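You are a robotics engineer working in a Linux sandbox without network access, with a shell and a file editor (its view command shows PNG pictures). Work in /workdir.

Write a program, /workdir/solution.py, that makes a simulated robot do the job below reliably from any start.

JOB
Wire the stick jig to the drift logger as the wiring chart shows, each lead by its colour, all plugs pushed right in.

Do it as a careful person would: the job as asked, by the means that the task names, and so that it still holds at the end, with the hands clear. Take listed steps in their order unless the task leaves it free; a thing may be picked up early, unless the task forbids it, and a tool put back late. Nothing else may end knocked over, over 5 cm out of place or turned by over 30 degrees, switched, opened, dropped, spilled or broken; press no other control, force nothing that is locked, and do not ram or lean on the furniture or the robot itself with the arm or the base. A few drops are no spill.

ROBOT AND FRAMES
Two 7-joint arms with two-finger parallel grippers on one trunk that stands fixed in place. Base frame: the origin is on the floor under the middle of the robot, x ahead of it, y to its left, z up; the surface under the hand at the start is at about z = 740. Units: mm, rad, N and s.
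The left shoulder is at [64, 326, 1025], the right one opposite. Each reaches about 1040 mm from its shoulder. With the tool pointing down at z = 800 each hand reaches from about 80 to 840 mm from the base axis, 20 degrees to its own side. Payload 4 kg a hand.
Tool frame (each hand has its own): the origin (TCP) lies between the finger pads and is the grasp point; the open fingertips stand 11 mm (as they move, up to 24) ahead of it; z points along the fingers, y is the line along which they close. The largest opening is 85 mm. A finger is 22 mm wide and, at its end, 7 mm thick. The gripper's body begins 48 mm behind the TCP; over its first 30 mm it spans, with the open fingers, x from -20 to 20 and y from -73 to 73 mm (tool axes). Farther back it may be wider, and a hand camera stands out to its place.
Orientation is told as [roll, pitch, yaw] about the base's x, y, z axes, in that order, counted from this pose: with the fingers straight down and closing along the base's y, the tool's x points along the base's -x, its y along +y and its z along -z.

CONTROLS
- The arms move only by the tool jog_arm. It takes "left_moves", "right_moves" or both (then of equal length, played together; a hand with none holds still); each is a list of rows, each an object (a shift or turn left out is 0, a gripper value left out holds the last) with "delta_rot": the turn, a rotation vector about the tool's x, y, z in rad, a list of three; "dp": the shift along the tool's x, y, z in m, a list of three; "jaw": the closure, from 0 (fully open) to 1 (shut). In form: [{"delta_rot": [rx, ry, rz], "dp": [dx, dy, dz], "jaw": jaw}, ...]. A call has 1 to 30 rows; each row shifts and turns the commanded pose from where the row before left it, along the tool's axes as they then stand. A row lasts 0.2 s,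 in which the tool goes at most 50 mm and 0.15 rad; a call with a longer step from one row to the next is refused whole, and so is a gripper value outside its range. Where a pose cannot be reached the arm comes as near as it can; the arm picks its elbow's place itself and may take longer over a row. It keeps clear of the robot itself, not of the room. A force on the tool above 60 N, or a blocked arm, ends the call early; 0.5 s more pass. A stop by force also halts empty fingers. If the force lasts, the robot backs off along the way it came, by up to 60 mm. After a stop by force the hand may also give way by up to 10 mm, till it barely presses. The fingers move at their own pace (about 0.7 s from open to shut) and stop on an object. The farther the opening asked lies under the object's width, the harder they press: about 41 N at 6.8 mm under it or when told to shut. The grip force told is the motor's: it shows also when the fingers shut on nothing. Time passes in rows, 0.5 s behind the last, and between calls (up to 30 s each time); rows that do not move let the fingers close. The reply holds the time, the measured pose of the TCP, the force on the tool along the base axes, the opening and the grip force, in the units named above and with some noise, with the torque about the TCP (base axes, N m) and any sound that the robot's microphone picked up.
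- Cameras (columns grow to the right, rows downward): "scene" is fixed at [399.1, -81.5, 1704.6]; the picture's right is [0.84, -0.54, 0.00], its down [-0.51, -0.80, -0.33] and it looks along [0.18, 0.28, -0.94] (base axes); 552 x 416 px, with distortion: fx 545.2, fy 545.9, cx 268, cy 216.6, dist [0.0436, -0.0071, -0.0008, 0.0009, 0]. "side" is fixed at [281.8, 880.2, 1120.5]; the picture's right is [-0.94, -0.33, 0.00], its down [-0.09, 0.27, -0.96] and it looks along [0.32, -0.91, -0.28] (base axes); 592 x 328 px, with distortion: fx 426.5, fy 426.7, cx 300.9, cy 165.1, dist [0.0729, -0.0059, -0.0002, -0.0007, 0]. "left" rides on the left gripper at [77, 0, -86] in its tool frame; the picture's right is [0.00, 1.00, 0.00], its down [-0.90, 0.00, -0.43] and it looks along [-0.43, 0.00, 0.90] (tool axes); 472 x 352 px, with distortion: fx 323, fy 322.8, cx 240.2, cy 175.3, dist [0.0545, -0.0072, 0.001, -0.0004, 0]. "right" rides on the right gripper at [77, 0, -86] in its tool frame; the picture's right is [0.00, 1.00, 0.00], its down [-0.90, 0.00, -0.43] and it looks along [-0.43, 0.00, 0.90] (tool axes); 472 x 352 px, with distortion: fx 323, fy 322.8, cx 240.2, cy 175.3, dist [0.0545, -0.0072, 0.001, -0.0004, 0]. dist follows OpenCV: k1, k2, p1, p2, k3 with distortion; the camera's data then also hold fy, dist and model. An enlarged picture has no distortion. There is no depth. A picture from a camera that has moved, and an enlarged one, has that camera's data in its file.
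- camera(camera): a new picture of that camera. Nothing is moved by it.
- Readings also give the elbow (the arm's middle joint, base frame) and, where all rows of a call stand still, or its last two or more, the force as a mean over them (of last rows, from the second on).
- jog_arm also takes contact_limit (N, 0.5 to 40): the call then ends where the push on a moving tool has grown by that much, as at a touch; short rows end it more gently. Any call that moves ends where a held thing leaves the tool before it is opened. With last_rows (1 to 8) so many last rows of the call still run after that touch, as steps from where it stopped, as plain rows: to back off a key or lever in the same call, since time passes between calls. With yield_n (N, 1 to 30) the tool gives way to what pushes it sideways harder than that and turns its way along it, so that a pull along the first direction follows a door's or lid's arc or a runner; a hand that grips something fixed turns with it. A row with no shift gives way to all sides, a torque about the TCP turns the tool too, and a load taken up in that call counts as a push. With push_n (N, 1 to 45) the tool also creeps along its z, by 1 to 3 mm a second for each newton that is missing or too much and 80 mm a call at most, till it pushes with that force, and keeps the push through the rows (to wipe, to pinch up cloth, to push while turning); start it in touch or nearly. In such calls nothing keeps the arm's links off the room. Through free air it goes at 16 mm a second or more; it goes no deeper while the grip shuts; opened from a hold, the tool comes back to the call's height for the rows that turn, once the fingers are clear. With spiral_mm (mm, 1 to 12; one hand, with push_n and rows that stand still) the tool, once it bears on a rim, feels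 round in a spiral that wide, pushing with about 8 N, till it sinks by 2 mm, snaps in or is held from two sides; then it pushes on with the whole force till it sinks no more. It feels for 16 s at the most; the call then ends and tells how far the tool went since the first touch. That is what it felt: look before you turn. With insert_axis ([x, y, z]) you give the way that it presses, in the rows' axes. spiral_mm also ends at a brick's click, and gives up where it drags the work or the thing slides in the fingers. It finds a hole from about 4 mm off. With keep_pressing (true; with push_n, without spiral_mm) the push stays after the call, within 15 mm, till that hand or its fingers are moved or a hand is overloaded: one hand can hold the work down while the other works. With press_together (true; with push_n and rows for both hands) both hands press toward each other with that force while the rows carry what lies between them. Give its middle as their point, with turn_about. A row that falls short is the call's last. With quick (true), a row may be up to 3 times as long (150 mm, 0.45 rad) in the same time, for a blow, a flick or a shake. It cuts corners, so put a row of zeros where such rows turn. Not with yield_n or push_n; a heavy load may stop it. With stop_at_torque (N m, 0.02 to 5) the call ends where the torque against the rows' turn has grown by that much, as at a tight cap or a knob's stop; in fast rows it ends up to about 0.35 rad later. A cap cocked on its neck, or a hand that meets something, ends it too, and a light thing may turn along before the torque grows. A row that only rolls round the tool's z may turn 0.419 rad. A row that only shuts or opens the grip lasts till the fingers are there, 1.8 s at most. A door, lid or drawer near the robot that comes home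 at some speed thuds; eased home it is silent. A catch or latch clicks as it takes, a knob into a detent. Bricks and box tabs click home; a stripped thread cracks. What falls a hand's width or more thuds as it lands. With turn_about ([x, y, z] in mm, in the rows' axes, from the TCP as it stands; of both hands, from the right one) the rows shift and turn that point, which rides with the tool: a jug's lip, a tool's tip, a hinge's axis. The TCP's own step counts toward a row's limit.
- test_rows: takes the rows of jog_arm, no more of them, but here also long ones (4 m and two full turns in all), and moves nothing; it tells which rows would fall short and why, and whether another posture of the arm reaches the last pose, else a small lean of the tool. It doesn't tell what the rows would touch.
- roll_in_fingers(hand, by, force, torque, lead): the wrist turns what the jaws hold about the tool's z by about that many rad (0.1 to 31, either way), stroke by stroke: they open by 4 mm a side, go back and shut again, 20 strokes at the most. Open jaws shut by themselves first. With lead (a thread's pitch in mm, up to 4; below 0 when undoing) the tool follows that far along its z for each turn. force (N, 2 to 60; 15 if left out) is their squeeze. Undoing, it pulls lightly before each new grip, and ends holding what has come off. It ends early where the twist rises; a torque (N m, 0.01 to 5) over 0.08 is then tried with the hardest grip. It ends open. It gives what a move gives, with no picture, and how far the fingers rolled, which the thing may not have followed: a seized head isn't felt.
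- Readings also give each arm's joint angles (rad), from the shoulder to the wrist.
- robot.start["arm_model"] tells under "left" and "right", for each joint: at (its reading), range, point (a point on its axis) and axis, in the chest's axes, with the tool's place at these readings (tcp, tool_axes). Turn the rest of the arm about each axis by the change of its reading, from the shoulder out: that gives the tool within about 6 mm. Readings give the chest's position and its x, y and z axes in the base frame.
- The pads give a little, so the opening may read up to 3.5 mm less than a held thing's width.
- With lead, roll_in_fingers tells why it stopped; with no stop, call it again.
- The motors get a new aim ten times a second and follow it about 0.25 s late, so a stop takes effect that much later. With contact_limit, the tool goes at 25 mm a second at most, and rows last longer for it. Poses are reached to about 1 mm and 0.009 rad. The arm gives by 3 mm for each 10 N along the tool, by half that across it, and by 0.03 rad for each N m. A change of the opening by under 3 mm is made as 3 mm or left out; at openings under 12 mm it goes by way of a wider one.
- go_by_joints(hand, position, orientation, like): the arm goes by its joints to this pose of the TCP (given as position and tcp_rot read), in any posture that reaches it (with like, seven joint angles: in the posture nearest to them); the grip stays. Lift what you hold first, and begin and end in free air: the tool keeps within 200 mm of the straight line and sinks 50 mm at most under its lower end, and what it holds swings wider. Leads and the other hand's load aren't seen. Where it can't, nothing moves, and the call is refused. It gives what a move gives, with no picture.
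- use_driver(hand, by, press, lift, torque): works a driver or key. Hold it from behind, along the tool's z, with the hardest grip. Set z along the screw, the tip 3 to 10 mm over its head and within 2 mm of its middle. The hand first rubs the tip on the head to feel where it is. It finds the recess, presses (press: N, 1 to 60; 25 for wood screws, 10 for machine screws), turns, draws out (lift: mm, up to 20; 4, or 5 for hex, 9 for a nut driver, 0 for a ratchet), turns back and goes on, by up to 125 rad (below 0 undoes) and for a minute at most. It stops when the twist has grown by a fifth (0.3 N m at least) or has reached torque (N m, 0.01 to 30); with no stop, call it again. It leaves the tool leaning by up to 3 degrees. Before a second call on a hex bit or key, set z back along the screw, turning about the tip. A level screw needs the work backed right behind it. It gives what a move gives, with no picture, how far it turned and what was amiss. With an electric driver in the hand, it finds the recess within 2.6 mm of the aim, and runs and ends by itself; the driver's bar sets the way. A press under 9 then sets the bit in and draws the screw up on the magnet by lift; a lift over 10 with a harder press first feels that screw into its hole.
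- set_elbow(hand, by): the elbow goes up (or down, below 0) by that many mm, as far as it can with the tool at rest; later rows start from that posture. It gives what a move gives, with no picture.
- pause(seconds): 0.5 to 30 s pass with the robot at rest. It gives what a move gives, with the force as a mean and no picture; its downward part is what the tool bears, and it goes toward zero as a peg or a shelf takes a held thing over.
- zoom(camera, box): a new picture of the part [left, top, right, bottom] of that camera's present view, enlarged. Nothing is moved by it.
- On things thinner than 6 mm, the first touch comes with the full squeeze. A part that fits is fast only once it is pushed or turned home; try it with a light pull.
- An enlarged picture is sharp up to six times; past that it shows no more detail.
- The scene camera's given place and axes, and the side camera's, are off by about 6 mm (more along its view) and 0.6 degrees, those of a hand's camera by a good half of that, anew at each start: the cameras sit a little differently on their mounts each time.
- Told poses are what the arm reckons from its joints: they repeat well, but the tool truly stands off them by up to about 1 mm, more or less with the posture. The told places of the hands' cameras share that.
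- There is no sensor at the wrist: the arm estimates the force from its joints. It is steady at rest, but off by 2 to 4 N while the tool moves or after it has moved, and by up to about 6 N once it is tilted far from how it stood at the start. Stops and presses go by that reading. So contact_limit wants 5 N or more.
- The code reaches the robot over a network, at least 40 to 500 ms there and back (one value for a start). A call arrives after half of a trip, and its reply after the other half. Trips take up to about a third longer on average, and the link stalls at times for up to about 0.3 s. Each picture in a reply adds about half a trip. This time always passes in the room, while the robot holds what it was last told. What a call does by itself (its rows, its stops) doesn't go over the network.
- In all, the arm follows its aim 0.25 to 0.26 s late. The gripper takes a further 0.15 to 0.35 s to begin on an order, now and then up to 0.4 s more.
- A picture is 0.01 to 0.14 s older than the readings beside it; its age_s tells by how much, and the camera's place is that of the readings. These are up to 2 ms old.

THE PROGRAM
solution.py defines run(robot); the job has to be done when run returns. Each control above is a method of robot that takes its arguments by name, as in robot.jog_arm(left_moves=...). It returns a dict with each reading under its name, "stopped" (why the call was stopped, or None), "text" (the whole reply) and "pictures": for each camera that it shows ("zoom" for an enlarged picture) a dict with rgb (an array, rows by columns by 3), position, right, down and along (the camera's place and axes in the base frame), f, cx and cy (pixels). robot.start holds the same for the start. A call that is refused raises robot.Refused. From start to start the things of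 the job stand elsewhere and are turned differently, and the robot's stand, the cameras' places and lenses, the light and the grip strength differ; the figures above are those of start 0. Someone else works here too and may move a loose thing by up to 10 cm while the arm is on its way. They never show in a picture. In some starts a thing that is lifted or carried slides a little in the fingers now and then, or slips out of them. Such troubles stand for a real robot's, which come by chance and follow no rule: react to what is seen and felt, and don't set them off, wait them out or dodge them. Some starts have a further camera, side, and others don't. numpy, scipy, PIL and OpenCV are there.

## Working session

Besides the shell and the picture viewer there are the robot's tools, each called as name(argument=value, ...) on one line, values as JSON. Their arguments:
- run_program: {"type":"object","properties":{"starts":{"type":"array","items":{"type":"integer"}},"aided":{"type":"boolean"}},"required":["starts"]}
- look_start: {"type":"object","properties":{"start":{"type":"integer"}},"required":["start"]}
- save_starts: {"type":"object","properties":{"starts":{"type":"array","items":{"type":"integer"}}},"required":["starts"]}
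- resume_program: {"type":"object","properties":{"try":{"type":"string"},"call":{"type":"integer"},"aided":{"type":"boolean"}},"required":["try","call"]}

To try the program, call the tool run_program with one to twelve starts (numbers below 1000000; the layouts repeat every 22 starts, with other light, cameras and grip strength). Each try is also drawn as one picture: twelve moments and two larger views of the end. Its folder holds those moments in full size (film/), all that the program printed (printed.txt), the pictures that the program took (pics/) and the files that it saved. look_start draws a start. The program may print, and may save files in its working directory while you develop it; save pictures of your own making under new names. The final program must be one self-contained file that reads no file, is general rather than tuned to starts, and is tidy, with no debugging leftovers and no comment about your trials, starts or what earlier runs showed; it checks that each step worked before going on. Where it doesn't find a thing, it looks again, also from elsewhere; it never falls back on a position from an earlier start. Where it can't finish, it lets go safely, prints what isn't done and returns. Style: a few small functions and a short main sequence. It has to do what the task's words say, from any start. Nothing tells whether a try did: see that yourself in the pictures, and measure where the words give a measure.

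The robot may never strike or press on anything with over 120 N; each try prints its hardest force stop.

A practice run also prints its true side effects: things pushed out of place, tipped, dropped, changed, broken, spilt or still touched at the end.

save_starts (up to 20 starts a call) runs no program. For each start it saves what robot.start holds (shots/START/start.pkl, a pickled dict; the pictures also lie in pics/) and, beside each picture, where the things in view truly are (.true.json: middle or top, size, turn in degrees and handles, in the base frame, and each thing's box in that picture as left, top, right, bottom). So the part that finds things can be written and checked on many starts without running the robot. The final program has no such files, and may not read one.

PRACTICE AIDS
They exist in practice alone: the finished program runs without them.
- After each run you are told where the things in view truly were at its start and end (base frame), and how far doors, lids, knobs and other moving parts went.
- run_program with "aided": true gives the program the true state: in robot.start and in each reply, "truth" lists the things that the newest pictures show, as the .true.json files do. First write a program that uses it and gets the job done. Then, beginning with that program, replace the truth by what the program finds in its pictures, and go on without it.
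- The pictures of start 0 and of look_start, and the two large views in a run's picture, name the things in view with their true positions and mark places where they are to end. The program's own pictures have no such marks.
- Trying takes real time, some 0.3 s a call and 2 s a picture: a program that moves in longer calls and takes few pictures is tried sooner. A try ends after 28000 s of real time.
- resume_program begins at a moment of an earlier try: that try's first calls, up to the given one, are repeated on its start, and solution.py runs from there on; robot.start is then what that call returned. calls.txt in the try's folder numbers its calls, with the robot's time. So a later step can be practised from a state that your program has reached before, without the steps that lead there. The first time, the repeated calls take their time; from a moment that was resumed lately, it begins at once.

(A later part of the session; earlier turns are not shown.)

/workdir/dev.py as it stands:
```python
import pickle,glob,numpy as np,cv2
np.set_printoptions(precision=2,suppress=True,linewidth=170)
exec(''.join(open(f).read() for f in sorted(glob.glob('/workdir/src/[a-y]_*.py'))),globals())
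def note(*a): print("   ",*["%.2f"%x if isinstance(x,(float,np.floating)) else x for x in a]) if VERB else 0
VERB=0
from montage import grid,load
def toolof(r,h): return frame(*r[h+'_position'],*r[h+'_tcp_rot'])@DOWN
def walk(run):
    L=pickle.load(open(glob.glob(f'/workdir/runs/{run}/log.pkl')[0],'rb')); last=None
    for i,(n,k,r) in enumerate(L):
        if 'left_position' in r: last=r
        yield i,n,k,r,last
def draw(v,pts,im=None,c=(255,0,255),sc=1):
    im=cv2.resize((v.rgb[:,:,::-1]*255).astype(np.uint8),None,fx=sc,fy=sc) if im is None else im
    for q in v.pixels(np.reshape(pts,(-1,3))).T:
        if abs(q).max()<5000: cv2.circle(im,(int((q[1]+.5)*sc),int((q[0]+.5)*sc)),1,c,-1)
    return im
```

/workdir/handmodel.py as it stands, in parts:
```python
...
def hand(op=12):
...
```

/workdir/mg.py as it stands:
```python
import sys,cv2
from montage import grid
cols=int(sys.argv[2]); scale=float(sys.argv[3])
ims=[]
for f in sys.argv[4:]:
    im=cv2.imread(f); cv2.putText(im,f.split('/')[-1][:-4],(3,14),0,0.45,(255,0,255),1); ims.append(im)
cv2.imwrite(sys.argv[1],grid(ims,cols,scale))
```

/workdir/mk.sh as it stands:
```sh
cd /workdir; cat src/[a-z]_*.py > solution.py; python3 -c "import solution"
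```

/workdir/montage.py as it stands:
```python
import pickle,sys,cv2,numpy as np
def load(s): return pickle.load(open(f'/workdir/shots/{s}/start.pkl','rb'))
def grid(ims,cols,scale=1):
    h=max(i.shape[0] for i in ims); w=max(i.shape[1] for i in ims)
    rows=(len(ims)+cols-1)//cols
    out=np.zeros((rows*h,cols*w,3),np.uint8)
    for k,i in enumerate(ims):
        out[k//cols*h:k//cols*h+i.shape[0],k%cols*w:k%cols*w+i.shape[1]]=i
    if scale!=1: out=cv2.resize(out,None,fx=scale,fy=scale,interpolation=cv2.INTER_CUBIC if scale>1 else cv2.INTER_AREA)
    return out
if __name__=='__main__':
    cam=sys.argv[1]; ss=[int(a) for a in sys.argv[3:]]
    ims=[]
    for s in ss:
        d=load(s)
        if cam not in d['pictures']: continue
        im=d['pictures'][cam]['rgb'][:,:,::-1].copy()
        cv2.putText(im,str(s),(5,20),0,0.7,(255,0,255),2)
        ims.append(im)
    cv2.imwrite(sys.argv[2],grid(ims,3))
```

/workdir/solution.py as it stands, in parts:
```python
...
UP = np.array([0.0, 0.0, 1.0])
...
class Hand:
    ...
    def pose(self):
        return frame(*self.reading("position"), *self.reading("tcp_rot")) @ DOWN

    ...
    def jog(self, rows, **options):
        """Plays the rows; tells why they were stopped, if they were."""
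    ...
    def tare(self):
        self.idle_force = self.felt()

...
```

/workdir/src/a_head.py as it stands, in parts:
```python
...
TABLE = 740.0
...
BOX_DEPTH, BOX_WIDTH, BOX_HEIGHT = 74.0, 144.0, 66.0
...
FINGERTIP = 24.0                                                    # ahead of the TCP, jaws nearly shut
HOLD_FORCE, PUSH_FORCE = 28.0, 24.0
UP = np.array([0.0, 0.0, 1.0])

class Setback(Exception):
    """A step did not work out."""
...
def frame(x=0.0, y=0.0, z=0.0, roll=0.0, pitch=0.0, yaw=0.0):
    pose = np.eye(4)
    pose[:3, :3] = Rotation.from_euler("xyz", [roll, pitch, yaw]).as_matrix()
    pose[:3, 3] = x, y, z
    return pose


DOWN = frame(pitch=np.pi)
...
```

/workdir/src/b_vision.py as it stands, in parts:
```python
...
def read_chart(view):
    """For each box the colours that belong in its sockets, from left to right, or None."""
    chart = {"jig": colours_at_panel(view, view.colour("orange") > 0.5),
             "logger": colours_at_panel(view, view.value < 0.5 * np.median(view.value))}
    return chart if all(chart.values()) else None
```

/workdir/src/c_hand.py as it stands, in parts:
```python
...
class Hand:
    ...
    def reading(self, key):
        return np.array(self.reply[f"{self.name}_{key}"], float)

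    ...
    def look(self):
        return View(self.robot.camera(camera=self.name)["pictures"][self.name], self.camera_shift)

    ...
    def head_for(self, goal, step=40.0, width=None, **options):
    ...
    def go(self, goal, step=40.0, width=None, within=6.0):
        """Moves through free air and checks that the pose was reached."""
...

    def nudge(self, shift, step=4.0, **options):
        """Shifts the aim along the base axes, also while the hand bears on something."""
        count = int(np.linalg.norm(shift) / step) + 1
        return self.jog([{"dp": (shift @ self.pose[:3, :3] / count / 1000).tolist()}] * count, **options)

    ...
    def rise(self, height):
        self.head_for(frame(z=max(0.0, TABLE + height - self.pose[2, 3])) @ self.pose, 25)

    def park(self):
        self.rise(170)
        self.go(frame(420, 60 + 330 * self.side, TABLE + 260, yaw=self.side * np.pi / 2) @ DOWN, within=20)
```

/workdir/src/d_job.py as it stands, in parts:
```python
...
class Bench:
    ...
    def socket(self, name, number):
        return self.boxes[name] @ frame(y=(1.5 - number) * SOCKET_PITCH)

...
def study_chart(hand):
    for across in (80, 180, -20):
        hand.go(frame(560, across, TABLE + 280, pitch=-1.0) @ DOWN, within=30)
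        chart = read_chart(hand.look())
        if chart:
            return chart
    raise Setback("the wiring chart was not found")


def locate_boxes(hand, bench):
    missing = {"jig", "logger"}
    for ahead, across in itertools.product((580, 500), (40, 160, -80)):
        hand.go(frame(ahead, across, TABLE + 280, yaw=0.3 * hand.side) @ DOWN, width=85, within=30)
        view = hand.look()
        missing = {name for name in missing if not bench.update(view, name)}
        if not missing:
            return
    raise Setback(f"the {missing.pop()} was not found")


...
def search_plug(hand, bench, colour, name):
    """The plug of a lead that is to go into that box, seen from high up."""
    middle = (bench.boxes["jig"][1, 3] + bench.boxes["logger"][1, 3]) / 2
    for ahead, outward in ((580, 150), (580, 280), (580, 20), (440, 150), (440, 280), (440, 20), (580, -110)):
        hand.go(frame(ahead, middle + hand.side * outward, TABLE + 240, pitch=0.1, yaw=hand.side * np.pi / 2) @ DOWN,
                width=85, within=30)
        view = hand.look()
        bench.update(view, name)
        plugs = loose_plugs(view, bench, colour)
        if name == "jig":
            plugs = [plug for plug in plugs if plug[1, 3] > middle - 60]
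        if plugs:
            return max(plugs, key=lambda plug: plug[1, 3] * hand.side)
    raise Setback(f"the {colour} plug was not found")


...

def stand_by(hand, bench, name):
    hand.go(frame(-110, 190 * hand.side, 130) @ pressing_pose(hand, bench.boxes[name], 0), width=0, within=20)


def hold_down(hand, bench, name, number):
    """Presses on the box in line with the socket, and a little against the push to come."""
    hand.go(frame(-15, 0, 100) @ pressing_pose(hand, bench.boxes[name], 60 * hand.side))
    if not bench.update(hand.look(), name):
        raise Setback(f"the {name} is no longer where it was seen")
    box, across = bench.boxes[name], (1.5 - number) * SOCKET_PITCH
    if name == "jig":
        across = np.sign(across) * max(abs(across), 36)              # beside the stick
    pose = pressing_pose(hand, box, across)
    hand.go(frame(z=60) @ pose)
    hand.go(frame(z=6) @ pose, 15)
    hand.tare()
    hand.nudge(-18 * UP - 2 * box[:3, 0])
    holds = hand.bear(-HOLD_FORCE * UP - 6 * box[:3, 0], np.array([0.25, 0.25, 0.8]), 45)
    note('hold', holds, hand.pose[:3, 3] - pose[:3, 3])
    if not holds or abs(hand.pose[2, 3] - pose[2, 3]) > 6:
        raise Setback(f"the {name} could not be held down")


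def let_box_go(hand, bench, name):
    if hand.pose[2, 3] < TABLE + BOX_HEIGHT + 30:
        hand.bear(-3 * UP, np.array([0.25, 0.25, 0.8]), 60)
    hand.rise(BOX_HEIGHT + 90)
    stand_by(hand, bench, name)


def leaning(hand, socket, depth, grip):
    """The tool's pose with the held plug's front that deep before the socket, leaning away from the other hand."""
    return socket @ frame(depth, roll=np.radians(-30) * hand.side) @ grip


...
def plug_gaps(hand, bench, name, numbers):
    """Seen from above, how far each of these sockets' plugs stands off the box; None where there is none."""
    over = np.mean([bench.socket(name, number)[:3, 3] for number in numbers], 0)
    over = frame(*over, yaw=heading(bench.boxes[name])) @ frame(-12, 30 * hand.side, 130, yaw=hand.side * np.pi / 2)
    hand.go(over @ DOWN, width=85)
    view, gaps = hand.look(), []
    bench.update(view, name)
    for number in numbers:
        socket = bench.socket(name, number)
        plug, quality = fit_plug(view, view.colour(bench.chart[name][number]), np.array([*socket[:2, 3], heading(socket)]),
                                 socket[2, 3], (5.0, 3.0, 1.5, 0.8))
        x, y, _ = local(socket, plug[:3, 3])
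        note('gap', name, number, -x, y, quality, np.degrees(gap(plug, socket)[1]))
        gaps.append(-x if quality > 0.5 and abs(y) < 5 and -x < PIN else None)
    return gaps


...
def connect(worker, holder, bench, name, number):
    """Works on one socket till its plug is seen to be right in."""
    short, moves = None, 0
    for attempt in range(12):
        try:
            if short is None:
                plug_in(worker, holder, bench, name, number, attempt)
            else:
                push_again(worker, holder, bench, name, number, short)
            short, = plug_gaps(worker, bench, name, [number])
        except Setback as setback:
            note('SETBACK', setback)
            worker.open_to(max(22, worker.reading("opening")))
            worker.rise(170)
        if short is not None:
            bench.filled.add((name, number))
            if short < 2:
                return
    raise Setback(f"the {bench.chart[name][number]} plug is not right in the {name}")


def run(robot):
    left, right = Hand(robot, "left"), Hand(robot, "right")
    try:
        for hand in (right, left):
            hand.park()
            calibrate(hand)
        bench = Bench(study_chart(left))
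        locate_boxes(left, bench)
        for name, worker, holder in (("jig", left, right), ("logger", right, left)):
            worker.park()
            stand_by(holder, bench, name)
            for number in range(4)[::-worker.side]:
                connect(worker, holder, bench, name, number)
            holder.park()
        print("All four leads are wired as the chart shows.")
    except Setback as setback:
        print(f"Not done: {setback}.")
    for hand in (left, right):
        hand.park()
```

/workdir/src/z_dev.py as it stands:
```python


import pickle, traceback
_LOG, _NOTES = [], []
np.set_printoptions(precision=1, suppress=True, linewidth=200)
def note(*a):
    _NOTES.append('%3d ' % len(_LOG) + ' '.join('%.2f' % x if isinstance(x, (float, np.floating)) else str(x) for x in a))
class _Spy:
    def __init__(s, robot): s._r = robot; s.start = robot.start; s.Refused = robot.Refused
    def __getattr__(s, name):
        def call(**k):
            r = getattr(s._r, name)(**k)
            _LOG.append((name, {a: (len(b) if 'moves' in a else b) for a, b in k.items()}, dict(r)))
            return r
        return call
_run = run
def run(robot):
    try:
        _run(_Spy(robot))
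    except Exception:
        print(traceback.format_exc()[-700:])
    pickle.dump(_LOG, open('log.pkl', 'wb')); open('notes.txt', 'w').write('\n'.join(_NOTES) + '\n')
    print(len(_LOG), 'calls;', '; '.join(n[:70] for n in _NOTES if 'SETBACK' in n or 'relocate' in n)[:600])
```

```bash
cd /workdir && cat runs/009_start0/notes.txt; cat > lg.py <<'E'
from dev import *
import sys
a,b=int(sys.argv[2]),int(sys.argv[3])
for i,n,k,r,last in walk(sys.argv[1]):
    if a<=i+1<=b:
        h='left' if 'left_moves' in k else 'right'
        if n=='jog_arm': print(i+1,h,list(k.values()),r[h+'_position'],r[h+'_tcp_rot'],r[h+'_force'],r[h+'_opening'],r[h+'_joint angles'] if len(sys.argv)>4 else '',r['t'],r['stopped'] or '',[l for l in r['text'].split('\n') if not l.startswith(('left_','right_','chest','t:'))])
        else: print(i+1,n,k)
E
python3 lg.py '009*' 14 20 j; python3 -c "
import pickle;d=pickle.load(open('/workdir/shots/0/start.pkl','rb'));print(d['arm_model']['left'])"
```

```text
  4 shift [ 0.1 -1.2  1.3] 0.54
 10 shift [ 0.9 -1.   2. ] 0.71
 15 short left 15.26 0.32
 16 short left 15.88 0.32
 17 short left 15.89 0.32
14 camera {'camera': 'left'}
15 left [8] [573.3, 53.7, 1019.4] [-0.036, -0.307, 0.215] [0.5, 1.6, -0.9] 85.3 [3.06, -0.92, 1.641, 1.349, 1.223, 1.583, 1.677] 24.5  ['left hand out of reach, approached as far as the arm can: row 6 (row 6: joint 1 at its end (1 is at the shoulder); short by 4.0 mm and 0.07 rad)', "left joints allow a turn about the tool's z of: [1.396, -4.712]"]
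16 left [3] [573.8, 54.6, 1019.2] [-0.035, -0.309, 0.223] [1.1, 0.8, -1.2] 85.3 [3.061, -0.92, 1.646, 1.349, 1.223, 1.585, 1.669] 25.4  ['left hand out of reach, approached as far as the arm can: row 1 (row 1: joint 1 at its end (1 is at the shoulder); short by 5.0 mm and 0.105 rad)', "left joints allow a turn about the tool's z of: [1.396, -4.712]"]
17 left [3] [574.0, 54.7, 1019.3] [-0.042, -0.302, 0.225] [1.1, 1.0, -0.7] 85.3 [3.056, -0.922, 1.641, 1.347, 1.22, 1.581, 1.672] 26.2  ['left hand out of reach, approached as far as the arm can: row 1 (row 1: joint 1 at its end (1 is at the shoulder); short by 5.0 mm and 0.105 rad)', "left joints allow a turn about the tool's z of: [1.396, -4.712]"]
18 left [1] [573.9, 54.7, 1019.3] [-0.042, -0.302, 0.225] [1.2, 0.9, -0.8] 85.3 [3.056, -0.922, 1.641, 1.347, 1.22, 1.581, 1.672] 27.0  ["left joints allow a turn about the tool's z of: [1.396, -4.712]"]
19 left [11] [420.4, 389.6, 1001.6] [0.0, -0.005, 1.565] [3.0, -0.3, -0.9] 85.3 [1.97, -0.775, 1.408, 1.831, 0.77, 1.499, 0.881] 30.6  ["left joints allow a turn about the tool's z of: [2.618, -4.712]"]
20 right [1] [420.0, -270.0, 999.3] [0.0, -0.005, -1.574] [1.0, -0.4, -1.1] 85.3 [0.384, 0.185, 0.26, 1.815, -0.045, 1.148, 1.457] 31.4  ["right joints allow a turn about the tool's z of: [5.76, -1.571]"]
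{'at': [2.42444, -0.76341, 1.431, 1.48021, 0.7662, 1.73329, 2.25409], 'range': [[-3.05433, 3.05433], [-2.19911, 2.19911], [-3.05433, 3.05433], [0.03491, 2.53073], [-3.05433, 3.05433], [-2.04204, 2.04204], [-3.05433, 3.05433]], 'point': [[60.0, 330.0, -128.4], [63.5, 325.9, 0.0], [177.3, 416.7, 152.0], [282.9, 510.0, 308.4], [408.1, 347.6, 346.4], [473.6, 266.1, 363.5], [473.4, 266.0, 196.0]], 'axis': [[0.0, 0.0, -1.0], [0.6572, -0.7537, 0.0], [0.5211, 0.4544, 0.7225], [0.6309, 0.3652, -0.6846], [0.6197, -0.7681, 0.1614], [0.7783, 0.6279, -0.0004], [-0.0006, 0.0001, -1.0]], 'slides': [False, False, False, False, False, False, False], 'tcp': [473.3, 266.0, 54.0], 'tool_axes': [[-1.0, 0.0044, 0.0006], [0.0044, 1.0, 0.0001], [-0.0006, 0.0001, -1.0]]}
```

```bash
cd /workdir && python3 - <<'E'
from dev import *
for s in range(22):
    d=load(s); print(s,np.array(d['left_joint angles']),np.array(d['right_joint angles']))
print(d['arm_model']['right']['range'],d['arm_model']['right']['axis'][:2],d['arm_model']['right']['at'])
for i,n,k,r,last in walk('007_start0'):
    if i in(5,14): print(r.get('left_joint angles'),r.get('right_joint angles'))
E
```

```text
0 [ 2.42 -0.76  1.43  1.48  0.77  1.73  2.25] [ 0.66  0.3  -0.11  1.52  0.03  1.32  2.37]
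1 [ 0.05  0.23 -0.43  1.54  0.1   1.39  2.65] [-0.22  0.52 -0.86  1.36  0.39  1.43  2.52]
2 [-0.03  0.23 -0.51  1.56  0.11  1.38  2.65] [-0.5   0.31 -1.12  1.57  0.28  1.44  2.5 ]
3 [-0.27  0.41 -1.05  1.45  0.35  1.49  2.36] [-0.26  0.54 -0.9   1.41  0.42  1.39  2.49]
4 [ 2.4  -0.78  1.41  1.52  0.78  1.72  2.24] [-0.35  0.56 -0.99  1.49  0.47  1.34  2.47]
5 [-0.22  0.2  -0.68  1.55  0.12  1.44  2.68] [-0.07  0.35 -0.74  1.52  0.24  1.36  2.46]
6 [-0.    0.29 -0.62  1.38  0.17  1.52  2.54] [-0.72  0.66 -1.47  1.58  0.66  1.5   2.37]
7 [-0.08  0.5  -0.67  1.34  0.31  1.4   2.56] [-0.27  0.27 -0.84  1.5   0.2   1.46  2.57]
8 [-0.35  0.51 -0.95  1.45  0.41  1.4   2.53] [-0.37  0.52 -0.97  1.47  0.43  1.38  2.52]
9 [-0.18  0.33 -0.52  1.45  0.16  1.4   2.8 ] [ 0.25  0.39 -0.44  1.4   0.17  1.39  2.45]
10 [-0.01  0.27 -0.58  1.46  0.15  1.45  2.57] [-0.43  0.32 -1.09  1.51  0.29  1.48  2.48]
11 [-0.65  0.59 -1.33  1.55  0.58  1.45  2.44] [-0.19  0.53 -0.83  1.39  0.39  1.39  2.51]
12 [-0.22  0.27 -0.45  1.49  0.12  1.41  2.9 ] [ 0.06  0.39 -0.66  1.43  0.24  1.41  2.41]
13 [ 0.04  0.18 -0.39  1.49  0.07  1.48  2.72] [ 0.06  0.33 -0.6   1.37  0.19  1.49  2.49]
14 [ 0.67  0.39  1.17  1.44 -0.36  1.54 -2.67] [ 0.24  0.38 -0.46  1.31  0.16  1.5   2.46]
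15 [-0.66  0.75 -1.29  1.41  0.72  1.5   2.54] [ 0.24  0.35 -0.42  1.28  0.14  1.54  2.5 ]
16 [-0.53  0.46 -1.4   1.45  0.45  1.61  2.31] [-0.43  0.54 -1.13  1.37  0.48  1.52  2.48]
17 [-0.2   0.18 -0.64  1.57  0.11  1.43  2.7 ] [ 0.11  0.4  -0.6   1.47  0.23  1.34  2.42]
18 [-0.23  0.29 -0.51  1.46  0.14  1.42  2.86] [-0.43  0.55 -1.11  1.4   0.49  1.49  2.47]
19 [-0.43  0.36 -0.84  1.42  0.27  1.48  2.74] [-0.07  0.54 -0.72  1.32  0.35  1.4   2.51]
20 [-0.14  0.36 -0.53  1.4   0.18  1.43  2.76] [-0.48  0.53 -1.13  1.45  0.48  1.46  2.49]
21 [-0.23  0.41 -0.69  1.42  0.26  1.41  2.68] [ 0.03  0.38 -0.67  1.45  0.24  1.4   2.43]
[[-3.05433, 3.05433], [-2.19911, 2.19911], [-3.05433, 3.05433], [0.03491, 2.53073], [-3.05433, 3.05433], [-2.04204, 2.04204], [-3.05433, 3.05433]] [[0.0, 0.0, 1.0], [-0.0336, 0.9994, 0.0]] [0.03368, 0.37751, -0.67038, 1.44566, 0.23492, 1.39888, 2.43264]
[2.559, -0.997, 2.079, 1.442, 0.888, 1.236, 1.033] [0.51, 1.21, 0.204, 0.768, -1.021, 0.846, -0.19]
[2.56, -1.44, 1.707, 1.386, 1.084, 1.044, 2.271] [0.51, 1.21, 0.204, 0.768, -1.019, 0.846, -0.19]
```

```bash
cd /workdir
python3 - <<'E'
s=open('/workdir/src/c_hand.py').read()
i=s.index('    def park(self)')
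s=s[:i]+'''    def park(self):
        """Goes aside, into a posture that leaves every joint room."""
        self.rise(170)
        x, y, z, yaw = 420, 50 + 340 * self.side, TABLE + 260, self.side * np.pi / 2
        self.head_for(frame(x, y, z, yaw=yaw) @ DOWN)
        try:
            self.reply = self.robot.go_by_joints(hand=self.name, position=[x, y, z], orientation=[0, 0, yaw], like=EASY_POSTURE)
        except self.robot.Refused as e:
            note('refused', e)
        note('park', self.name, self.reading("joint angles"))

'''
open('/workdir/src/c_hand.py','w').write(s)
s=open('/workdir/src/a_head.py').read()
s=s.replace("UP = np.array","EASY_POSTURE = [-0.3, 0.3, -0.4, 1.8, 0.1, 1.15, 1.3]\nUP = np.array")
open('/workdir/src/a_head.py','w').write(s)
s=open('/workdir/src/d_job.py').read()
s=s.replace("study_chart(left)","study_chart(right)").replace("locate_boxes(left, bench)\n","locate_boxes(right, bench)\n        right.park()\n")
s=s.replace("            worker.park()\n            stand_by","            stand_by").replace("            holder.park()\n        print","            holder.park()\n            worker.park()\n        print")
open('/workdir/src/d_job.py','w').write(s)
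E
sh mk.sh
```

```text
(no output)
```

run_program(starts=[0], aided=true)

```text
start 0: the program ran to its end; ended at 50 s after 29 calls; force stops 0; side effects: none; picture: runs/010_start0/film.png
truly, at the start (base frame, mm): yellow lead middle [541.0, 155.0, 742.0]; yellow plug middle [541.0, 345.0, 746.0], turned -180.0 degrees; yellow plug middle [542.0, -34.0, 746.0], turned -180.0 degrees; blue lead middle [670.0, 154.0, 742.0]; blue plug middle [673.0, 343.0, 746.0], turned 179.0 degrees; blue plug middle [666.0, -36.0, 746.0], turned 179.0 degrees; green lead middle [495.0, 105.0, 742.0]; green plug middle [484.0, 294.0, 746.0], turned -176.0 degrees; green plug middle [508.0, -84.0, 746.0], turned -176.0 degrees; red lead middle [593.0, 153.0, 742.0]; red plug middle [603.0, 343.0, 746.0], turned 177.0 degrees; red plug middle [584.0, -36.0, 746.0], turned 177.0 degrees; lock ring middle [542.0, -221.0, 773.0], turned -90.0 degrees; button pad middle [517.0, 427.0, 755.0], turned -90.0 degrees; menu key strip middle [577.0, 454.0, 754.0], turned -90.0 degrees; direction pad middle [517.0, 481.0, 754.0], turned -90.0 degrees
truly, at the end (base frame, mm): yellow lead middle [541.0, 155.0, 742.0]; yellow plug middle [541.0, 345.0, 746.0], turned -180.0 degrees; yellow plug middle [542.0, -34.0, 746.0], turned -180.0 degrees; blue lead middle [670.0, 154.0, 742.0]; blue plug middle [673.0, 343.0, 746.0], turned 179.0 degrees; blue plug middle [666.0, -36.0, 746.0], turned 179.0 degrees; green lead middle [495.0, 105.0, 742.0]; green plug middle [484.0, 294.0, 746.0], turned -176.0 degrees; green plug middle [508.0, -84.0, 746.0], turned -176.0 degrees; red lead middle [593.0, 153.0, 742.0]; red plug middle [603.0, 343.0, 746.0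], turned 177.0 degrees; red plug middle [584.0, -36.0, 746.0], turned 177.0 degrees; lock ring middle [542.0, -221.0, 773.0], turned -90.0 degrees; handheld middle [530.0, -305.0, 760.0], turned -90.0 degrees; button pad middle [517.0, 427.0, 755.0], turned -90.0 degrees; lock ring middle [542.0, -389.0, 773.0], turned -90.0 degrees
Not done: the right hand cannot reach [ 580.  160. 1020.].
29 calls;
```

```bash
cd /workdir && cat runs/010_start0/notes.txt;  python3 lg.py '010*' 15 24 j | cut -c1-330; python3 mg.py tmp/a.png 3 0.8 $(ls runs/010_start0/pics/0[12]*.png)
```

```text
  3 park right [-0.3  0.2 -0.5  1.8  0.1  1.2  1.3]
  5 shift [ 0.4 -1.1  2. ] 0.54
  8 park right [-0.3  0.2 -0.5  1.8  0.1  1.2  1.4]
 11 park left [-0.6  0.2 -0.5  1.8  0.1  1.2  1.6]
 13 shift [ 0.1 -1.2  1.2] 0.71
 16 park left [-0.6  0.2 -0.5  1.8  0.1  1.2  1.6]
 20 jig 0.20 [683.9 195.7  29.2]
 20 logger 0.72 [698.6  50.5   0. ]
 21 short right 66.76 0.00
 22 short right 64.58 0.00
 23 short right 61.99 0.01
 26 park left [-0.6  0.2 -0.5  1.8  0.1  1.2  1.6]
 29 park right [-0.3  0.2 -0.5  1.8  0.1  1.2  1.3]
15 left [4] [420.4, 390.2, 1000.0] [0.002, 0.005, 1.571] [-0.3, -0.6, -1.6] 85.3 [-0.576, 0.225, -0.492, 1.789, 0.11, 1.157, 1.62] 29.6  ["left joints allow a turn about the tool's z of: [2.618, -4.887]"]
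16 go_by_joints {'hand': 'left', 'position': [420, 390, 1000.0], 'orientation': [0, 0, 1.5707963267948966], 'like': [-0.3, 0.3, -0.4, 1.8, 0.1, 1.15, 1.3]}
17 right [14] [560.6, 79.3, 1019.6] [-0.006, -1.002, -0.001] [-0.3, 0.0, 0.9] 85.3 [0.726, 0.632, -0.496, 1.644, 1.534, 1.093, 1.119] 34.6  ["right joints allow a turn about the tool's z of: [4.189, -1.92]"]
18 camera {'camera': 'right'}
19 right [9] [579.7, 41.3, 1021.1] [0.005, 0.002, -0.295] [2.5, 0.9, 2.8] 85.3 [0.445, 0.963, -0.764, 0.541, 0.613, 1.752, 2.03] 37.3  ["right joints allow a turn about the tool's z of: [5.236, -1.047]"]
20 camera {'camera': 'right'}
21 right [3] [578.7, 93.3, 1017.6] [0.0, 0.0, -0.296] [1.7, 1.2, 0.1] 85.3 [0.674, 1.143, -0.684, 0.047, 0.67, 1.963, 2.142] 40.0  ['right hand out of reach, approached as far as the arm can: row 2 (row 2: joint 4 at its end (1 is at the shoulder); short by 27.0 mm and 0.0 rad)', "right joints allow a turn about the tool's z of:
22 right [2] [578.4, 95.5, 1017.3] [0.002, -0.002, -0.296] [1.0, 1.2, 0.4] 85.3 [0.684, 1.152, -0.679, 0.019, 0.674, 1.972, 2.147] 40.9  ['right hand out of reach, approached as far as the arm can: row 1 (row 1: joint 4 at its end (1 is at the shoulder); short by 31.0 mm and 0.0 rad)', "right joints allow a turn about the tool's
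23 right [2] [577.9, 98.1, 1017.4] [0.006, -0.004, -0.297] [2.6, 0.6, -0.1] 85.3 [0.688, 1.152, -0.679, 0.019, 0.674, 1.969, 2.145] 41.7  ['right hand out of reach, approached as far as the arm can: row 1 (row 1: joint 4 at its end (1 is at the shoulder); short by 30.0 mm and 0.0 rad)', "right joints allow a turn about the tool'
24 left [1] [419.6, 390.2, 999.8] [0.002, 0.002, 1.571] [-1.1, 0.3, -1.3] 85.3 [-0.574, 0.223, -0.492, 1.792, 0.112, 1.155, 1.62] 42.5  ["left joints allow a turn about the tool's z of: [2.618, -4.887]"]
```

View /workdir/tmp/a.png

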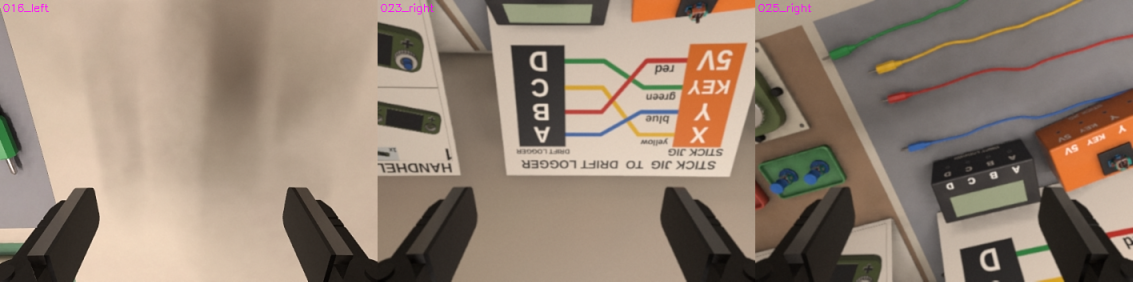

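```bash
cd /workdir && python3 - <<'E'
s=open('/workdir/src/c_hand.py').read()
s=s.replace('''    def nudge(self''','''    def look_from(self, goal):
        """A view with open fingers, from as near that pose as the arm comes."""
        stopped = self.head_for(goal, width=85)
        if stopped:
            raise Setback(f"the {self.name} hand was stopped: {stopped}")
        return self.look()

    def nudge(self''')
open('/workdir/src/c_hand.py','w').write(s)
s=open('/workdir/src/d_job.py').read()
s=s.replace("study_chart(right)","study_chart(left)").replace("locate_boxes(right, bench)\n        right.park()\n","locate_boxes(left, bench)\n        left.park()\n")
s=s.replace('''        hand.go(frame(560, across, TABLE + 280, pitch=-1.0) @ DOWN, within=30)
        chart = read_chart(hand.look())
''','''        chart = read_chart(hand.look_from(frame(560, across, TABLE + 280, pitch=-1.0) @ DOWN))
''')
s=s.replace('''itertools.product((580, 500), (40, 160, -80)):
        hand.go(frame(ahead, across, TABLE + 280, yaw=0.3 * hand.side) @ DOWN, width=85, within=30)
        view = hand.look()
''','''itertools.product((540, 460), (70, 180, -40)):
        view = hand.look_from(frame(ahead, across, TABLE + 280, pitch=-0.3) @ DOWN)
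''')
s=s.replace('''        hand.go(frame(ahead, middle + hand.side * outward, TABLE + 240, pitch=0.1, yaw=hand.side * np.pi / 2) @ DOWN,
                width=85, within=30)
        view = hand.look()
''','''        view = hand.look_from(frame(ahead, middle + hand.side * outward, TABLE + 240, pitch=0.1, yaw=hand.side * np.pi / 2) @ DOWN)
''')
s=s.replace('''    hand.go(over @ DOWN, width=85)
    view, gaps = hand.look(), []
''','''    view, gaps = hand.look_from(over @ DOWN), []
''')
open('/workdir/src/d_job.py','w').write(s)
E
sh mk.sh
```

```text
(no output)
```

run_program(starts=[0], aided=true)

```text
start 0: the program ran to its end; ended at 661 s after 492 calls; force stops 0; side effects: none; picture: runs/011_start0/film.png
truly, at the start (base frame, mm): yellow lead middle [541.0, 155.0, 742.0]; yellow plug middle [541.0, 345.0, 746.0], turned -180.0 degrees; yellow plug middle [542.0, -34.0, 746.0], turned -180.0 degrees; blue lead middle [670.0, 154.0, 742.0]; blue plug middle [673.0, 343.0, 746.0], turned 179.0 degrees; blue plug middle [666.0, -36.0, 746.0], turned 179.0 degrees; green lead middle [495.0, 105.0, 742.0]; green plug middle [484.0, 294.0, 746.0], turned -176.0 degrees; green plug middle [508.0, -84.0, 746.0], turned -176.0 degrees; red lead middle [593.0, 153.0, 742.0]; red plug middle [603.0, 343.0, 746.0], turned 177.0 degrees; red plug middle [584.0, -36.0, 746.0], turned 177.0 degrees; lock ring middle [542.0, -221.0, 773.0], turned -90.0 degrees; button pad middle [517.0, 427.0, 755.0], turned -90.0 degrees; menu key strip middle [577.0, 454.0, 754.0], turned -90.0 degrees; direction pad middle [517.0, 481.0, 754.0], turned -90.0 degrees
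truly, at the end (base frame, mm): yellow lead middle [539.0, 155.0, 742.0]; yellow plug middle [541.0, 344.0, 746.0], turned -180.0 degrees; yellow plug middle [540.0, -34.0, 746.0], turned -179.0 degrees; blue lead middle [670.0, 154.0, 742.0]; blue plug middle [673.0, 343.0, 746.0], turned 179.0 degrees; blue plug middle [666.0, -36.0, 746.0], turned 179.0 degrees; green lead middle [495.0, 105.0, 742.0]; green plug middle [484.0, 294.0, 746.0], turned -176.0 degrees; green plug middle [508.0, -84.0, 746.0], turned -176.0 degrees; red lead middle [586.0, 163.0, 744.0]; red plug middle [596.0, 343.0, 746.0], turned 161.0 degrees; red plug middle [629.0, -18.0, 746.0], turned -167.0 degrees; lock ring middle [542.0, -221.0, 773.0], turned -90.0 degrees; handheld middle [530.0, -305.0, 760.0], turned -90.0 degrees; button pad middle [517.0, 427.0, 755.0], turned -90.0 degrees; lock ring middle [542.0, -389.0, 773.0], turned -90.0 degrees
Not done: the red plug is not right in the jig.
492 calls;  61 SETBACK the jig could not be held down;  98 SETBACK the jig could not be held down; 137 SETBACK the jig could not be held down; 172 SETBACK the jig could not be held down; 209 SETBACK the jig could not be held down; 250 SETBACK the jig could not be held down; 289 SETBACK the jig could not be held down; 328 SETBACK the jig could not be held down; 365 SETBACK the jig could not be held down; 404 SETBACK the jig could not be held down; 445 SETBACK the jig could not be held down; 484 SETBACK the jig could not be held down
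```

```bash
cd /workdir && sed -n 5,45p runs/011_start0/notes.txt;  python3 lg.py '011*' 44 52 j | cut -c1-250
```

```text
 13 shift [ 0.1 -1.2  1.2] 0.71
 16 park left [-0.6  0.2 -0.5  1.8  0.1  1.2  1.6]
 20 jig 0.67 [683.6 216.    9.5]
 20 logger 0.81 [697.3  51.9  -0.4]
 23 park left [-0.6  0.2 -0.5  1.8  0.1  1.2  1.6]
 26 jig 0.74 [682.4 212.8  11.1]
 28 plug red [602.9 353.4 746. ] 87.36
 31 down [ 0.3 -0.7  0.4]
 33 ahead 1.50 12.0
 37 jig 0.83 [682.4 217.2  10.1]
 42 bear right [  2.4   1.4 -10.4] [735.8 170.6 826. ]
 44 bear right [  4.2   4.8 -23.3] [735.6 170.3 825.8]
 46 bear right [  0.2   1.8 -24.3] [735.3 170.2 825.6]
 48 bear right [ -1.3   1.4 -26.5] [735.4 170.  825.9]
 50 bear right [ -2.6  -0.  -26.9] [735.3 170.  825.9]
 51 stopped right stopped in row 1 (right hand): the arm was blocked (hand on something outside); the commanded pose is now the measured one
 51 hold False [-1.2 -0.2 -2.3]
 53 bear right [-0.7  0.7 -3. ] [735.2 169.9 826.2]
 61 SETBACK the jig could not be held down
 65 jig 0.76 [682.5 213.   11.1]
 67 plug red [601.9 352.1 746. ] 87.82
 70 down [-0.2  0.6 -0.5]
 72 ahead 1.00 12.0
 76 jig 0.83 [682.4 216.3  10.9]
 81 bear right [ 3.7  1.2 -9.6] [736.5 169.  826.1]
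 83 bear right [  5.5   4.4 -21.9] [736.3 168.7 825.8]
 85 bear right [  3.6   4.4 -25.5] [736.  168.6 825.7]
 87 bear right [ -1.4  -0.8 -26. ] [735.4 168.4 825.6]
 88 stopped right stopped in row 1 (right hand): the arm was blocked (hand on something outside); the commanded pose is now the measured one
 88 hold False [-1.5 -1.6 -2.6]
 90 bear right [-0.1  0.6 -1.8] [736.3 168.6 825.8]
 98 SETBACK the jig could not be held down
102 jig 0.75 [682.5 212.7  11.6]
104 plug red [602.9 351.3 746. ] 86.56
107 down [-0.1  0.3 -0. ]
109 ahead 1.10 12.0
113 jig 0.80 [682.3 217.3  10.3]
118 bear right [ 1.8  1.8 -9.6] [735.7 169.9 826.2]
120 bear right [  5.8   4.9 -23.8] [735.6 169.7 825.9]
122 bear right [  0.4   0.7 -24.7] [735.3 169.5 825.7]
124 bear right [ -0.4   0.1 -26. ] [735.2 169.4 825.7]
44 right [2] [735.6, 170.3, 825.8] [-0.761, 0.011, 2.822] [-3.6, -3.7, 23.1] 0.0 [0.393, 1.203, -0.19, 0.806, -0.592, 0.677, -0.347] 71.9  ["right joints allow a turn about the tool's z of: [2.793, -4.014]"]
45 right [2] [735.3, 170.2, 825.6] [-0.768, 0.015, 2.82] [0.4, -0.5, 23.8] 0.0 [0.387, 1.199, -0.201, 0.824, -0.597, 0.658, -0.33] 73.0  ["right joints allow a turn about the tool's z of: [2.967, -4.014]"]
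46 right [2] [735.3, 170.2, 825.6] [-0.77, 0.016, 2.821] [0.3, -0.7, 24.0] 0.0 [0.386, 1.197, -0.202, 0.826, -0.597, 0.656, -0.33] 74.0  ["right joints allow a turn about the tool's z of: [2.967, -4.014]"]
47 right [1] [735.4, 170.0, 825.9] [-0.773, 0.019, 2.819] [1.9, -0.1, 26.2] 0.0 [0.384, 1.196, -0.208, 0.833, -0.599, 0.646, -0.323] 74.8  ["right joints allow a turn about the tool's z of: [2.967, -4.014]"]
48 right [2] [735.4, 170.0, 825.9] [-0.773, 0.018, 2.819] [1.9, -0.2, 26.3] 0.0 [0.384, 1.196, -0.208, 0.834, -0.599, 0.646, -0.323] 75.9  ["right joints allow a turn about the tool's z of: [2.967, -4.014]"]
49 right [1] [735.3, 170.0, 825.9] [-0.775, 0.019, 2.819] [3.2, 1.2, 26.6] 0.0 [0.382, 1.196, -0.209, 0.838, -0.6, 0.641, -0.318] 76.7  ["right joints allow a turn about the tool's z of: [2.967, -4.014]"]
50 right [2] [735.3, 170.0, 825.9] [-0.775, 0.019, 2.819] [3.0, 1.4, 26.6] 0.0 [0.382, 1.196, -0.209, 0.84, -0.6, 0.641, -0.319] 77.7  ["right joints allow a turn about the tool's z of: [2.967, -4.014]"]
51 right [1] [735.3, 169.7, 826.2] [-0.78, 0.021, 2.817] [0.9, 0.4, 3.1] 0.0 [0.377, 1.192, -0.22, 0.852, -0.604, 0.627, -0.309] 79.1 stopped in row 1 (right hand): the arm was blocked (hand on something outside); the commanded pose is now the measur
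52 left [7] [583.2, 155.4, 826.5] [-0.527, -0.049, 0.228] [0.7, 1.5, -1.1] 11.6 [-0.515, 1.004, -1.0, 1.717, 0.607, 0.552, 2.347] 81.1  ["left joints allow a turn about the tool's z of: [1.222, -6.283]", 'stops so far: 1']
```

```bash
cd /workdir && sed -n 36,46p runs/011_start0/calls.txt | cut -c1-160; cat > x1.py <<'E'
def run(robot):
    np.set_printoptions(precision=1,suppress=True)
    h=Hand(robot,'right'); print(h.pose[:3,3]); h.tare(); p0=h.pose[:3,3]
    ax=np.array([-0.12,0,-1.]); ax/=np.linalg.norm(ax)
    try:
        h.jog([{}]*6,push_n=30,keep_pressing=True,insert_axis=(ax@h.pose[:3,:3]).tolist())
        print(h.reply['stopped'],[l for l in h.reply['text'].split('\n') if not l.startswith(('left_','chest'))])
        r=robot.pause(seconds=2); print(r['right_force'],r['right_position'])
    except robot.Refused as e: print('refused',e)
    h.go(frame(z=p0[2]-h.pose[2,3])@h.pose); h.go(frame(*(p0-h.pose[:3,3]))@h.pose)
    h.tare(); tot=0
    for d in [20]+[2]*20:
        st=h.nudge(-d*UP); tot+=d; print(tot,(h.reading('force')-h.idle_force),h.pose[:3,3]-p0,st and st[:40])
        if st: break
E
cat src/[a-d]_*.py x1.py > solution.py; echo 'def note(*a): pass' >> solution.py
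```

```text
36 62.9 s jog_arm
37 63.0 s camera
38 64.3 s jog_arm
39 65.8 s jog_arm
40 66.8 s jog_arm
41 68.4 s jog_arm
42 69.5 s jog_arm
43 70.9 s jog_arm
44 71.9 s jog_arm
45 73.0 s jog_arm
46 74.0 s jog_arm
```

resume_program(try="011_start0", call=39)

```text
start 0: the program ran to its end; ended at 91 s after 24 calls; force stops 0; side effects: wr jig is still touched; wr red lead a is still touched; picture: runs/012_start0/film.png
truly, at the start (base frame, mm): yellow lead middle [541.0, 155.0, 742.0]; yellow plug middle [541.0, 345.0, 746.0], turned -180.0 degrees; yellow plug middle [542.0, -34.0, 746.0], turned -180.0 degrees; blue lead middle [670.0, 154.0, 742.0]; blue plug middle [673.0, 343.0, 746.0], turned 179.0 degrees; blue plug middle [666.0, -36.0, 746.0], turned 179.0 degrees; green lead middle [495.0, 105.0, 742.0]; green plug middle [484.0, 294.0, 746.0], turned -176.0 degrees; green plug middle [508.0, -84.0, 746.0], turned -176.0 degrees; red lead middle [593.0, 153.0, 742.0]; red plug middle [603.0, 343.0, 746.0], turned 177.0 degrees; red plug middle [584.0, -36.0, 746.0], turned 177.0 degrees; lock ring middle [542.0, -221.0, 773.0], turned -90.0 degrees; button pad middle [517.0, 427.0, 755.0], turned -90.0 degrees; menu key strip middle [577.0, 454.0, 754.0], turned -90.0 degrees; direction pad middle [517.0, 481.0, 754.0], turned -90.0 degrees
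truly, at the end (base frame, mm): yellow lead middle [539.0, 155.0, 742.0]; yellow plug middle [540.0, 345.0, 746.0], turned -180.0 degrees; yellow plug middle [540.0, -34.0, 746.0], turned -179.0 degrees; blue lead middle [670.0, 154.0, 742.0]; blue plug middle [674.0, 343.0, 746.0], turned 179.0 degrees; blue plug middle [667.0, -36.0, 746.0], turned 179.0 degrees; green lead middle [495.0, 105.0, 742.0]; green plug middle [484.0, 294.0, 746.0], turned -176.0 degrees; green plug middle [508.0, -84.0, 746.0], turned -176.0 degrees; red lead middle [541.0, 73.0, 766.0]; red plug middle [621.0, 154.0, 810.0], turned 102.0 degrees; red plug middle [584.0, -86.0, 746.0], turned -164.0 degrees; stick jig middle [719.0, 222.0, 785.0], turned -79.0 degrees; drift logger middle [738.0, 52.0, 773.0], turned -90.0 degrees; wiring chart middle [895.0, 167.0, 873.0], turned -89.0 degrees; red thumb cap middle [703.0, 428.0, 751.0], turned -90.0 degrees
[736.7 169.8 834. ]
None ['t: 68.6', 'right_position: [735.4, 170.6, 826.0]', 'right_tcp_rot: [-0.759, 0.011, 2.824]', 'right_force: [-6.7, -6.9, 25.1]', 'right_mean force: [-3.32, -3.08, 13.18]', 'right_still pressing with: 30', 'right_moment: [0.02, 0.03, 0.43]', 'right_opening: 0.0', 'right_finger_force: 33.5', 'right_joint angles: [0.393, 1.204, -0.188, 0.801, -0.59, 0.681, -0.349]', 'right_elbow: [423.9, -184.9, 1176.9]', "right joints allow a turn about the tool's z of: [2.793, -4.014]"]
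[-9.1, -8.8, 30.2] [735.5, 170.6, 826.0]
20 [-5.3 -1.5  9.7] [ 0.3  0.2 -7.9] None
22 [-6.2 -2.3 11.7] [ 0.4  0.2 -8. ] None
24 [-7.1 -3.2 13.7] [ 0.4  0.2 -8. ] None
26 [-8.  -4.  15.6] [ 0.5  0.2 -8. ] None
28 [-8.8 -4.9 17.5] [ 0.5  0.2 -8. ] None
30 [-9.7 -5.6 19.3] [ 0.6  0.2 -8. ] None
32 [-11.5  -6.6  21.2] [ 0.6  0.2 -8.1] None
34 [-11.6  -7.1  22. ] [ 0.5  0.2 -8.1] None
36 [-12.2  -7.7  23.8] [ 0.7  0.2 -8.1] None
38 [-12.5  -7.5  27.1] [ 0.6  0.2 -8.1] None
40 [-13.4  -9.2  28.4] [ 0.8  0.3 -8.1] None
42 [-13.6  -9.9  29. ] [ 0.8  0.3 -8.2] None
44 [-17.2 -12.8  32.1] [ 1.1  0.5 -8.2] None
46 [-16.2 -11.   33. ] [ 1.1  0.5 -8.2] None
48 [-0.6 -1.8  0.7] [ 2.8  0.3 -8.3] stopped in row 1 (right hand): the arm w
```

```bash
cd /workdir
python3 - <<'E'
s=open('/workdir/src/d_job.py').read()
i=s.index("    hand.tare()\n    hand.nudge(-18"); j=s.index("def leaning")
s=s[:i]+'''    hand.tare()
    stopped = hand.jog([{}] * 6, push_n=HOLD_FORCE, keep_pressing=True, insert_axis=(pressing_way(hand) @ pose[:3, :3]).tolist())
    note('hold', hand.reading("force") - hand.idle_force, hand.pose[:3, 3] - pose[:3, 3])
    if stopped or abs(hand.pose[2, 3] - pose[2, 3]) > 6:
        raise Setback(f"the {name} could not be held down")


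def let_box_go(hand, bench, name):
    if hand.pose[2, 3] < TABLE + BOX_HEIGHT + 30:
        hand.nudge(-60 * pressing_way(hand), 8)
    hand.rise(BOX_HEIGHT + 90)
    stand_by(hand, bench, name)


'''+s[j:]
s=s.replace('''def stand_by(''','''def pressing_way(hand):
    """Down and a little toward the shoulder: the arm gives that way, so the box is pressed and not shoved."""
    toward = (np.array([64, 328 * hand.side, 0]) - hand.pose[:3, 3]) * (1, 1, 0)
    way = 0.33 * toward / np.linalg.norm(toward) - UP
    return way / np.linalg.norm(way)


def stand_by(''')
s=s.replace("in line with the socket, and a little against the push to come.","in line with the socket.")
s=s.replace("for attempt in range(12)","for attempt in range(4)")
open('/workdir/src/d_job.py','w').write(s)
E
sed -i 's/HOLD_FORCE, PUSH_FORCE = 28.0/HOLD_FORCE, PUSH_FORCE = 27.0/' src/a_head.py; sh mk.sh
```

```text
(no output)
```

run_program(starts=[0], aided=true)

```text
start 0: the program ran to its end; ended at 354 s after 267 calls; force stops 0; side effects: none; picture: runs/013_start0/film.png
truly, at the start (base frame, mm): yellow lead middle [541.0, 155.0, 742.0]; yellow plug middle [541.0, 345.0, 746.0], turned -180.0 degrees; yellow plug middle [542.0, -34.0, 746.0], turned -180.0 degrees; blue lead middle [670.0, 154.0, 742.0]; blue plug middle [673.0, 343.0, 746.0], turned 179.0 degrees; blue plug middle [666.0, -36.0, 746.0], turned 179.0 degrees; green lead middle [495.0, 105.0, 742.0]; green plug middle [484.0, 294.0, 746.0], turned -176.0 degrees; green plug middle [508.0, -84.0, 746.0], turned -176.0 degrees; red lead middle [593.0, 153.0, 742.0]; red plug middle [603.0, 343.0, 746.0], turned 177.0 degrees; red plug middle [584.0, -36.0, 746.0], turned 177.0 degrees; lock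 ring middle [542.0, -221.0, 773.0], turned -90.0 degrees; button pad middle [517.0, 427.0, 755.0], turned -90.0 degrees; menu key strip middle [577.0, 454.0, 754.0], turned -90.0 degrees; direction pad middle [517.0, 481.0, 754.0], turned -90.0 degrees
truly, at the end (base frame, mm): yellow lead middle [539.0, 155.0, 742.0]; yellow plug middle [540.0, 344.0, 746.0], turned -180.0 degrees; yellow plug middle [540.0, -34.0, 746.0], turned -178.0 degrees; blue lead middle [670.0, 154.0, 742.0]; blue plug middle [673.0, 343.0, 746.0], turned 179.0 degrees; blue plug middle [666.0, -36.0, 746.0], turned 179.0 degrees; green lead middle [549.0, 82.0, 751.0]; green plug middle [676.0, 199.0, 774.0], turned 100.0 degrees; green plug middle [505.0, -94.0, 746.0], turned -173.0 degrees; red lead middle [568.0, 79.0, 753.0]; red plug middle [681.0, 168.0, 774.0], turned 99.0 degrees; red plug middle [588.0, -87.0, 746.0], turned -161.0 degrees; lock ring middle [542.0, -221.0, 773.0], turned -90.0 degrees; handheld middle [530.0, -305.0, 760.0], turned -90.0 degrees; button pad middle [517.0, 427.0, 755.0], turned -90.0 degrees; lock ring middle [542.0, -389.0, 773.0], turned -90.0 degrees
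Not done: the green plug is not right in the jig.
267 calls;
```

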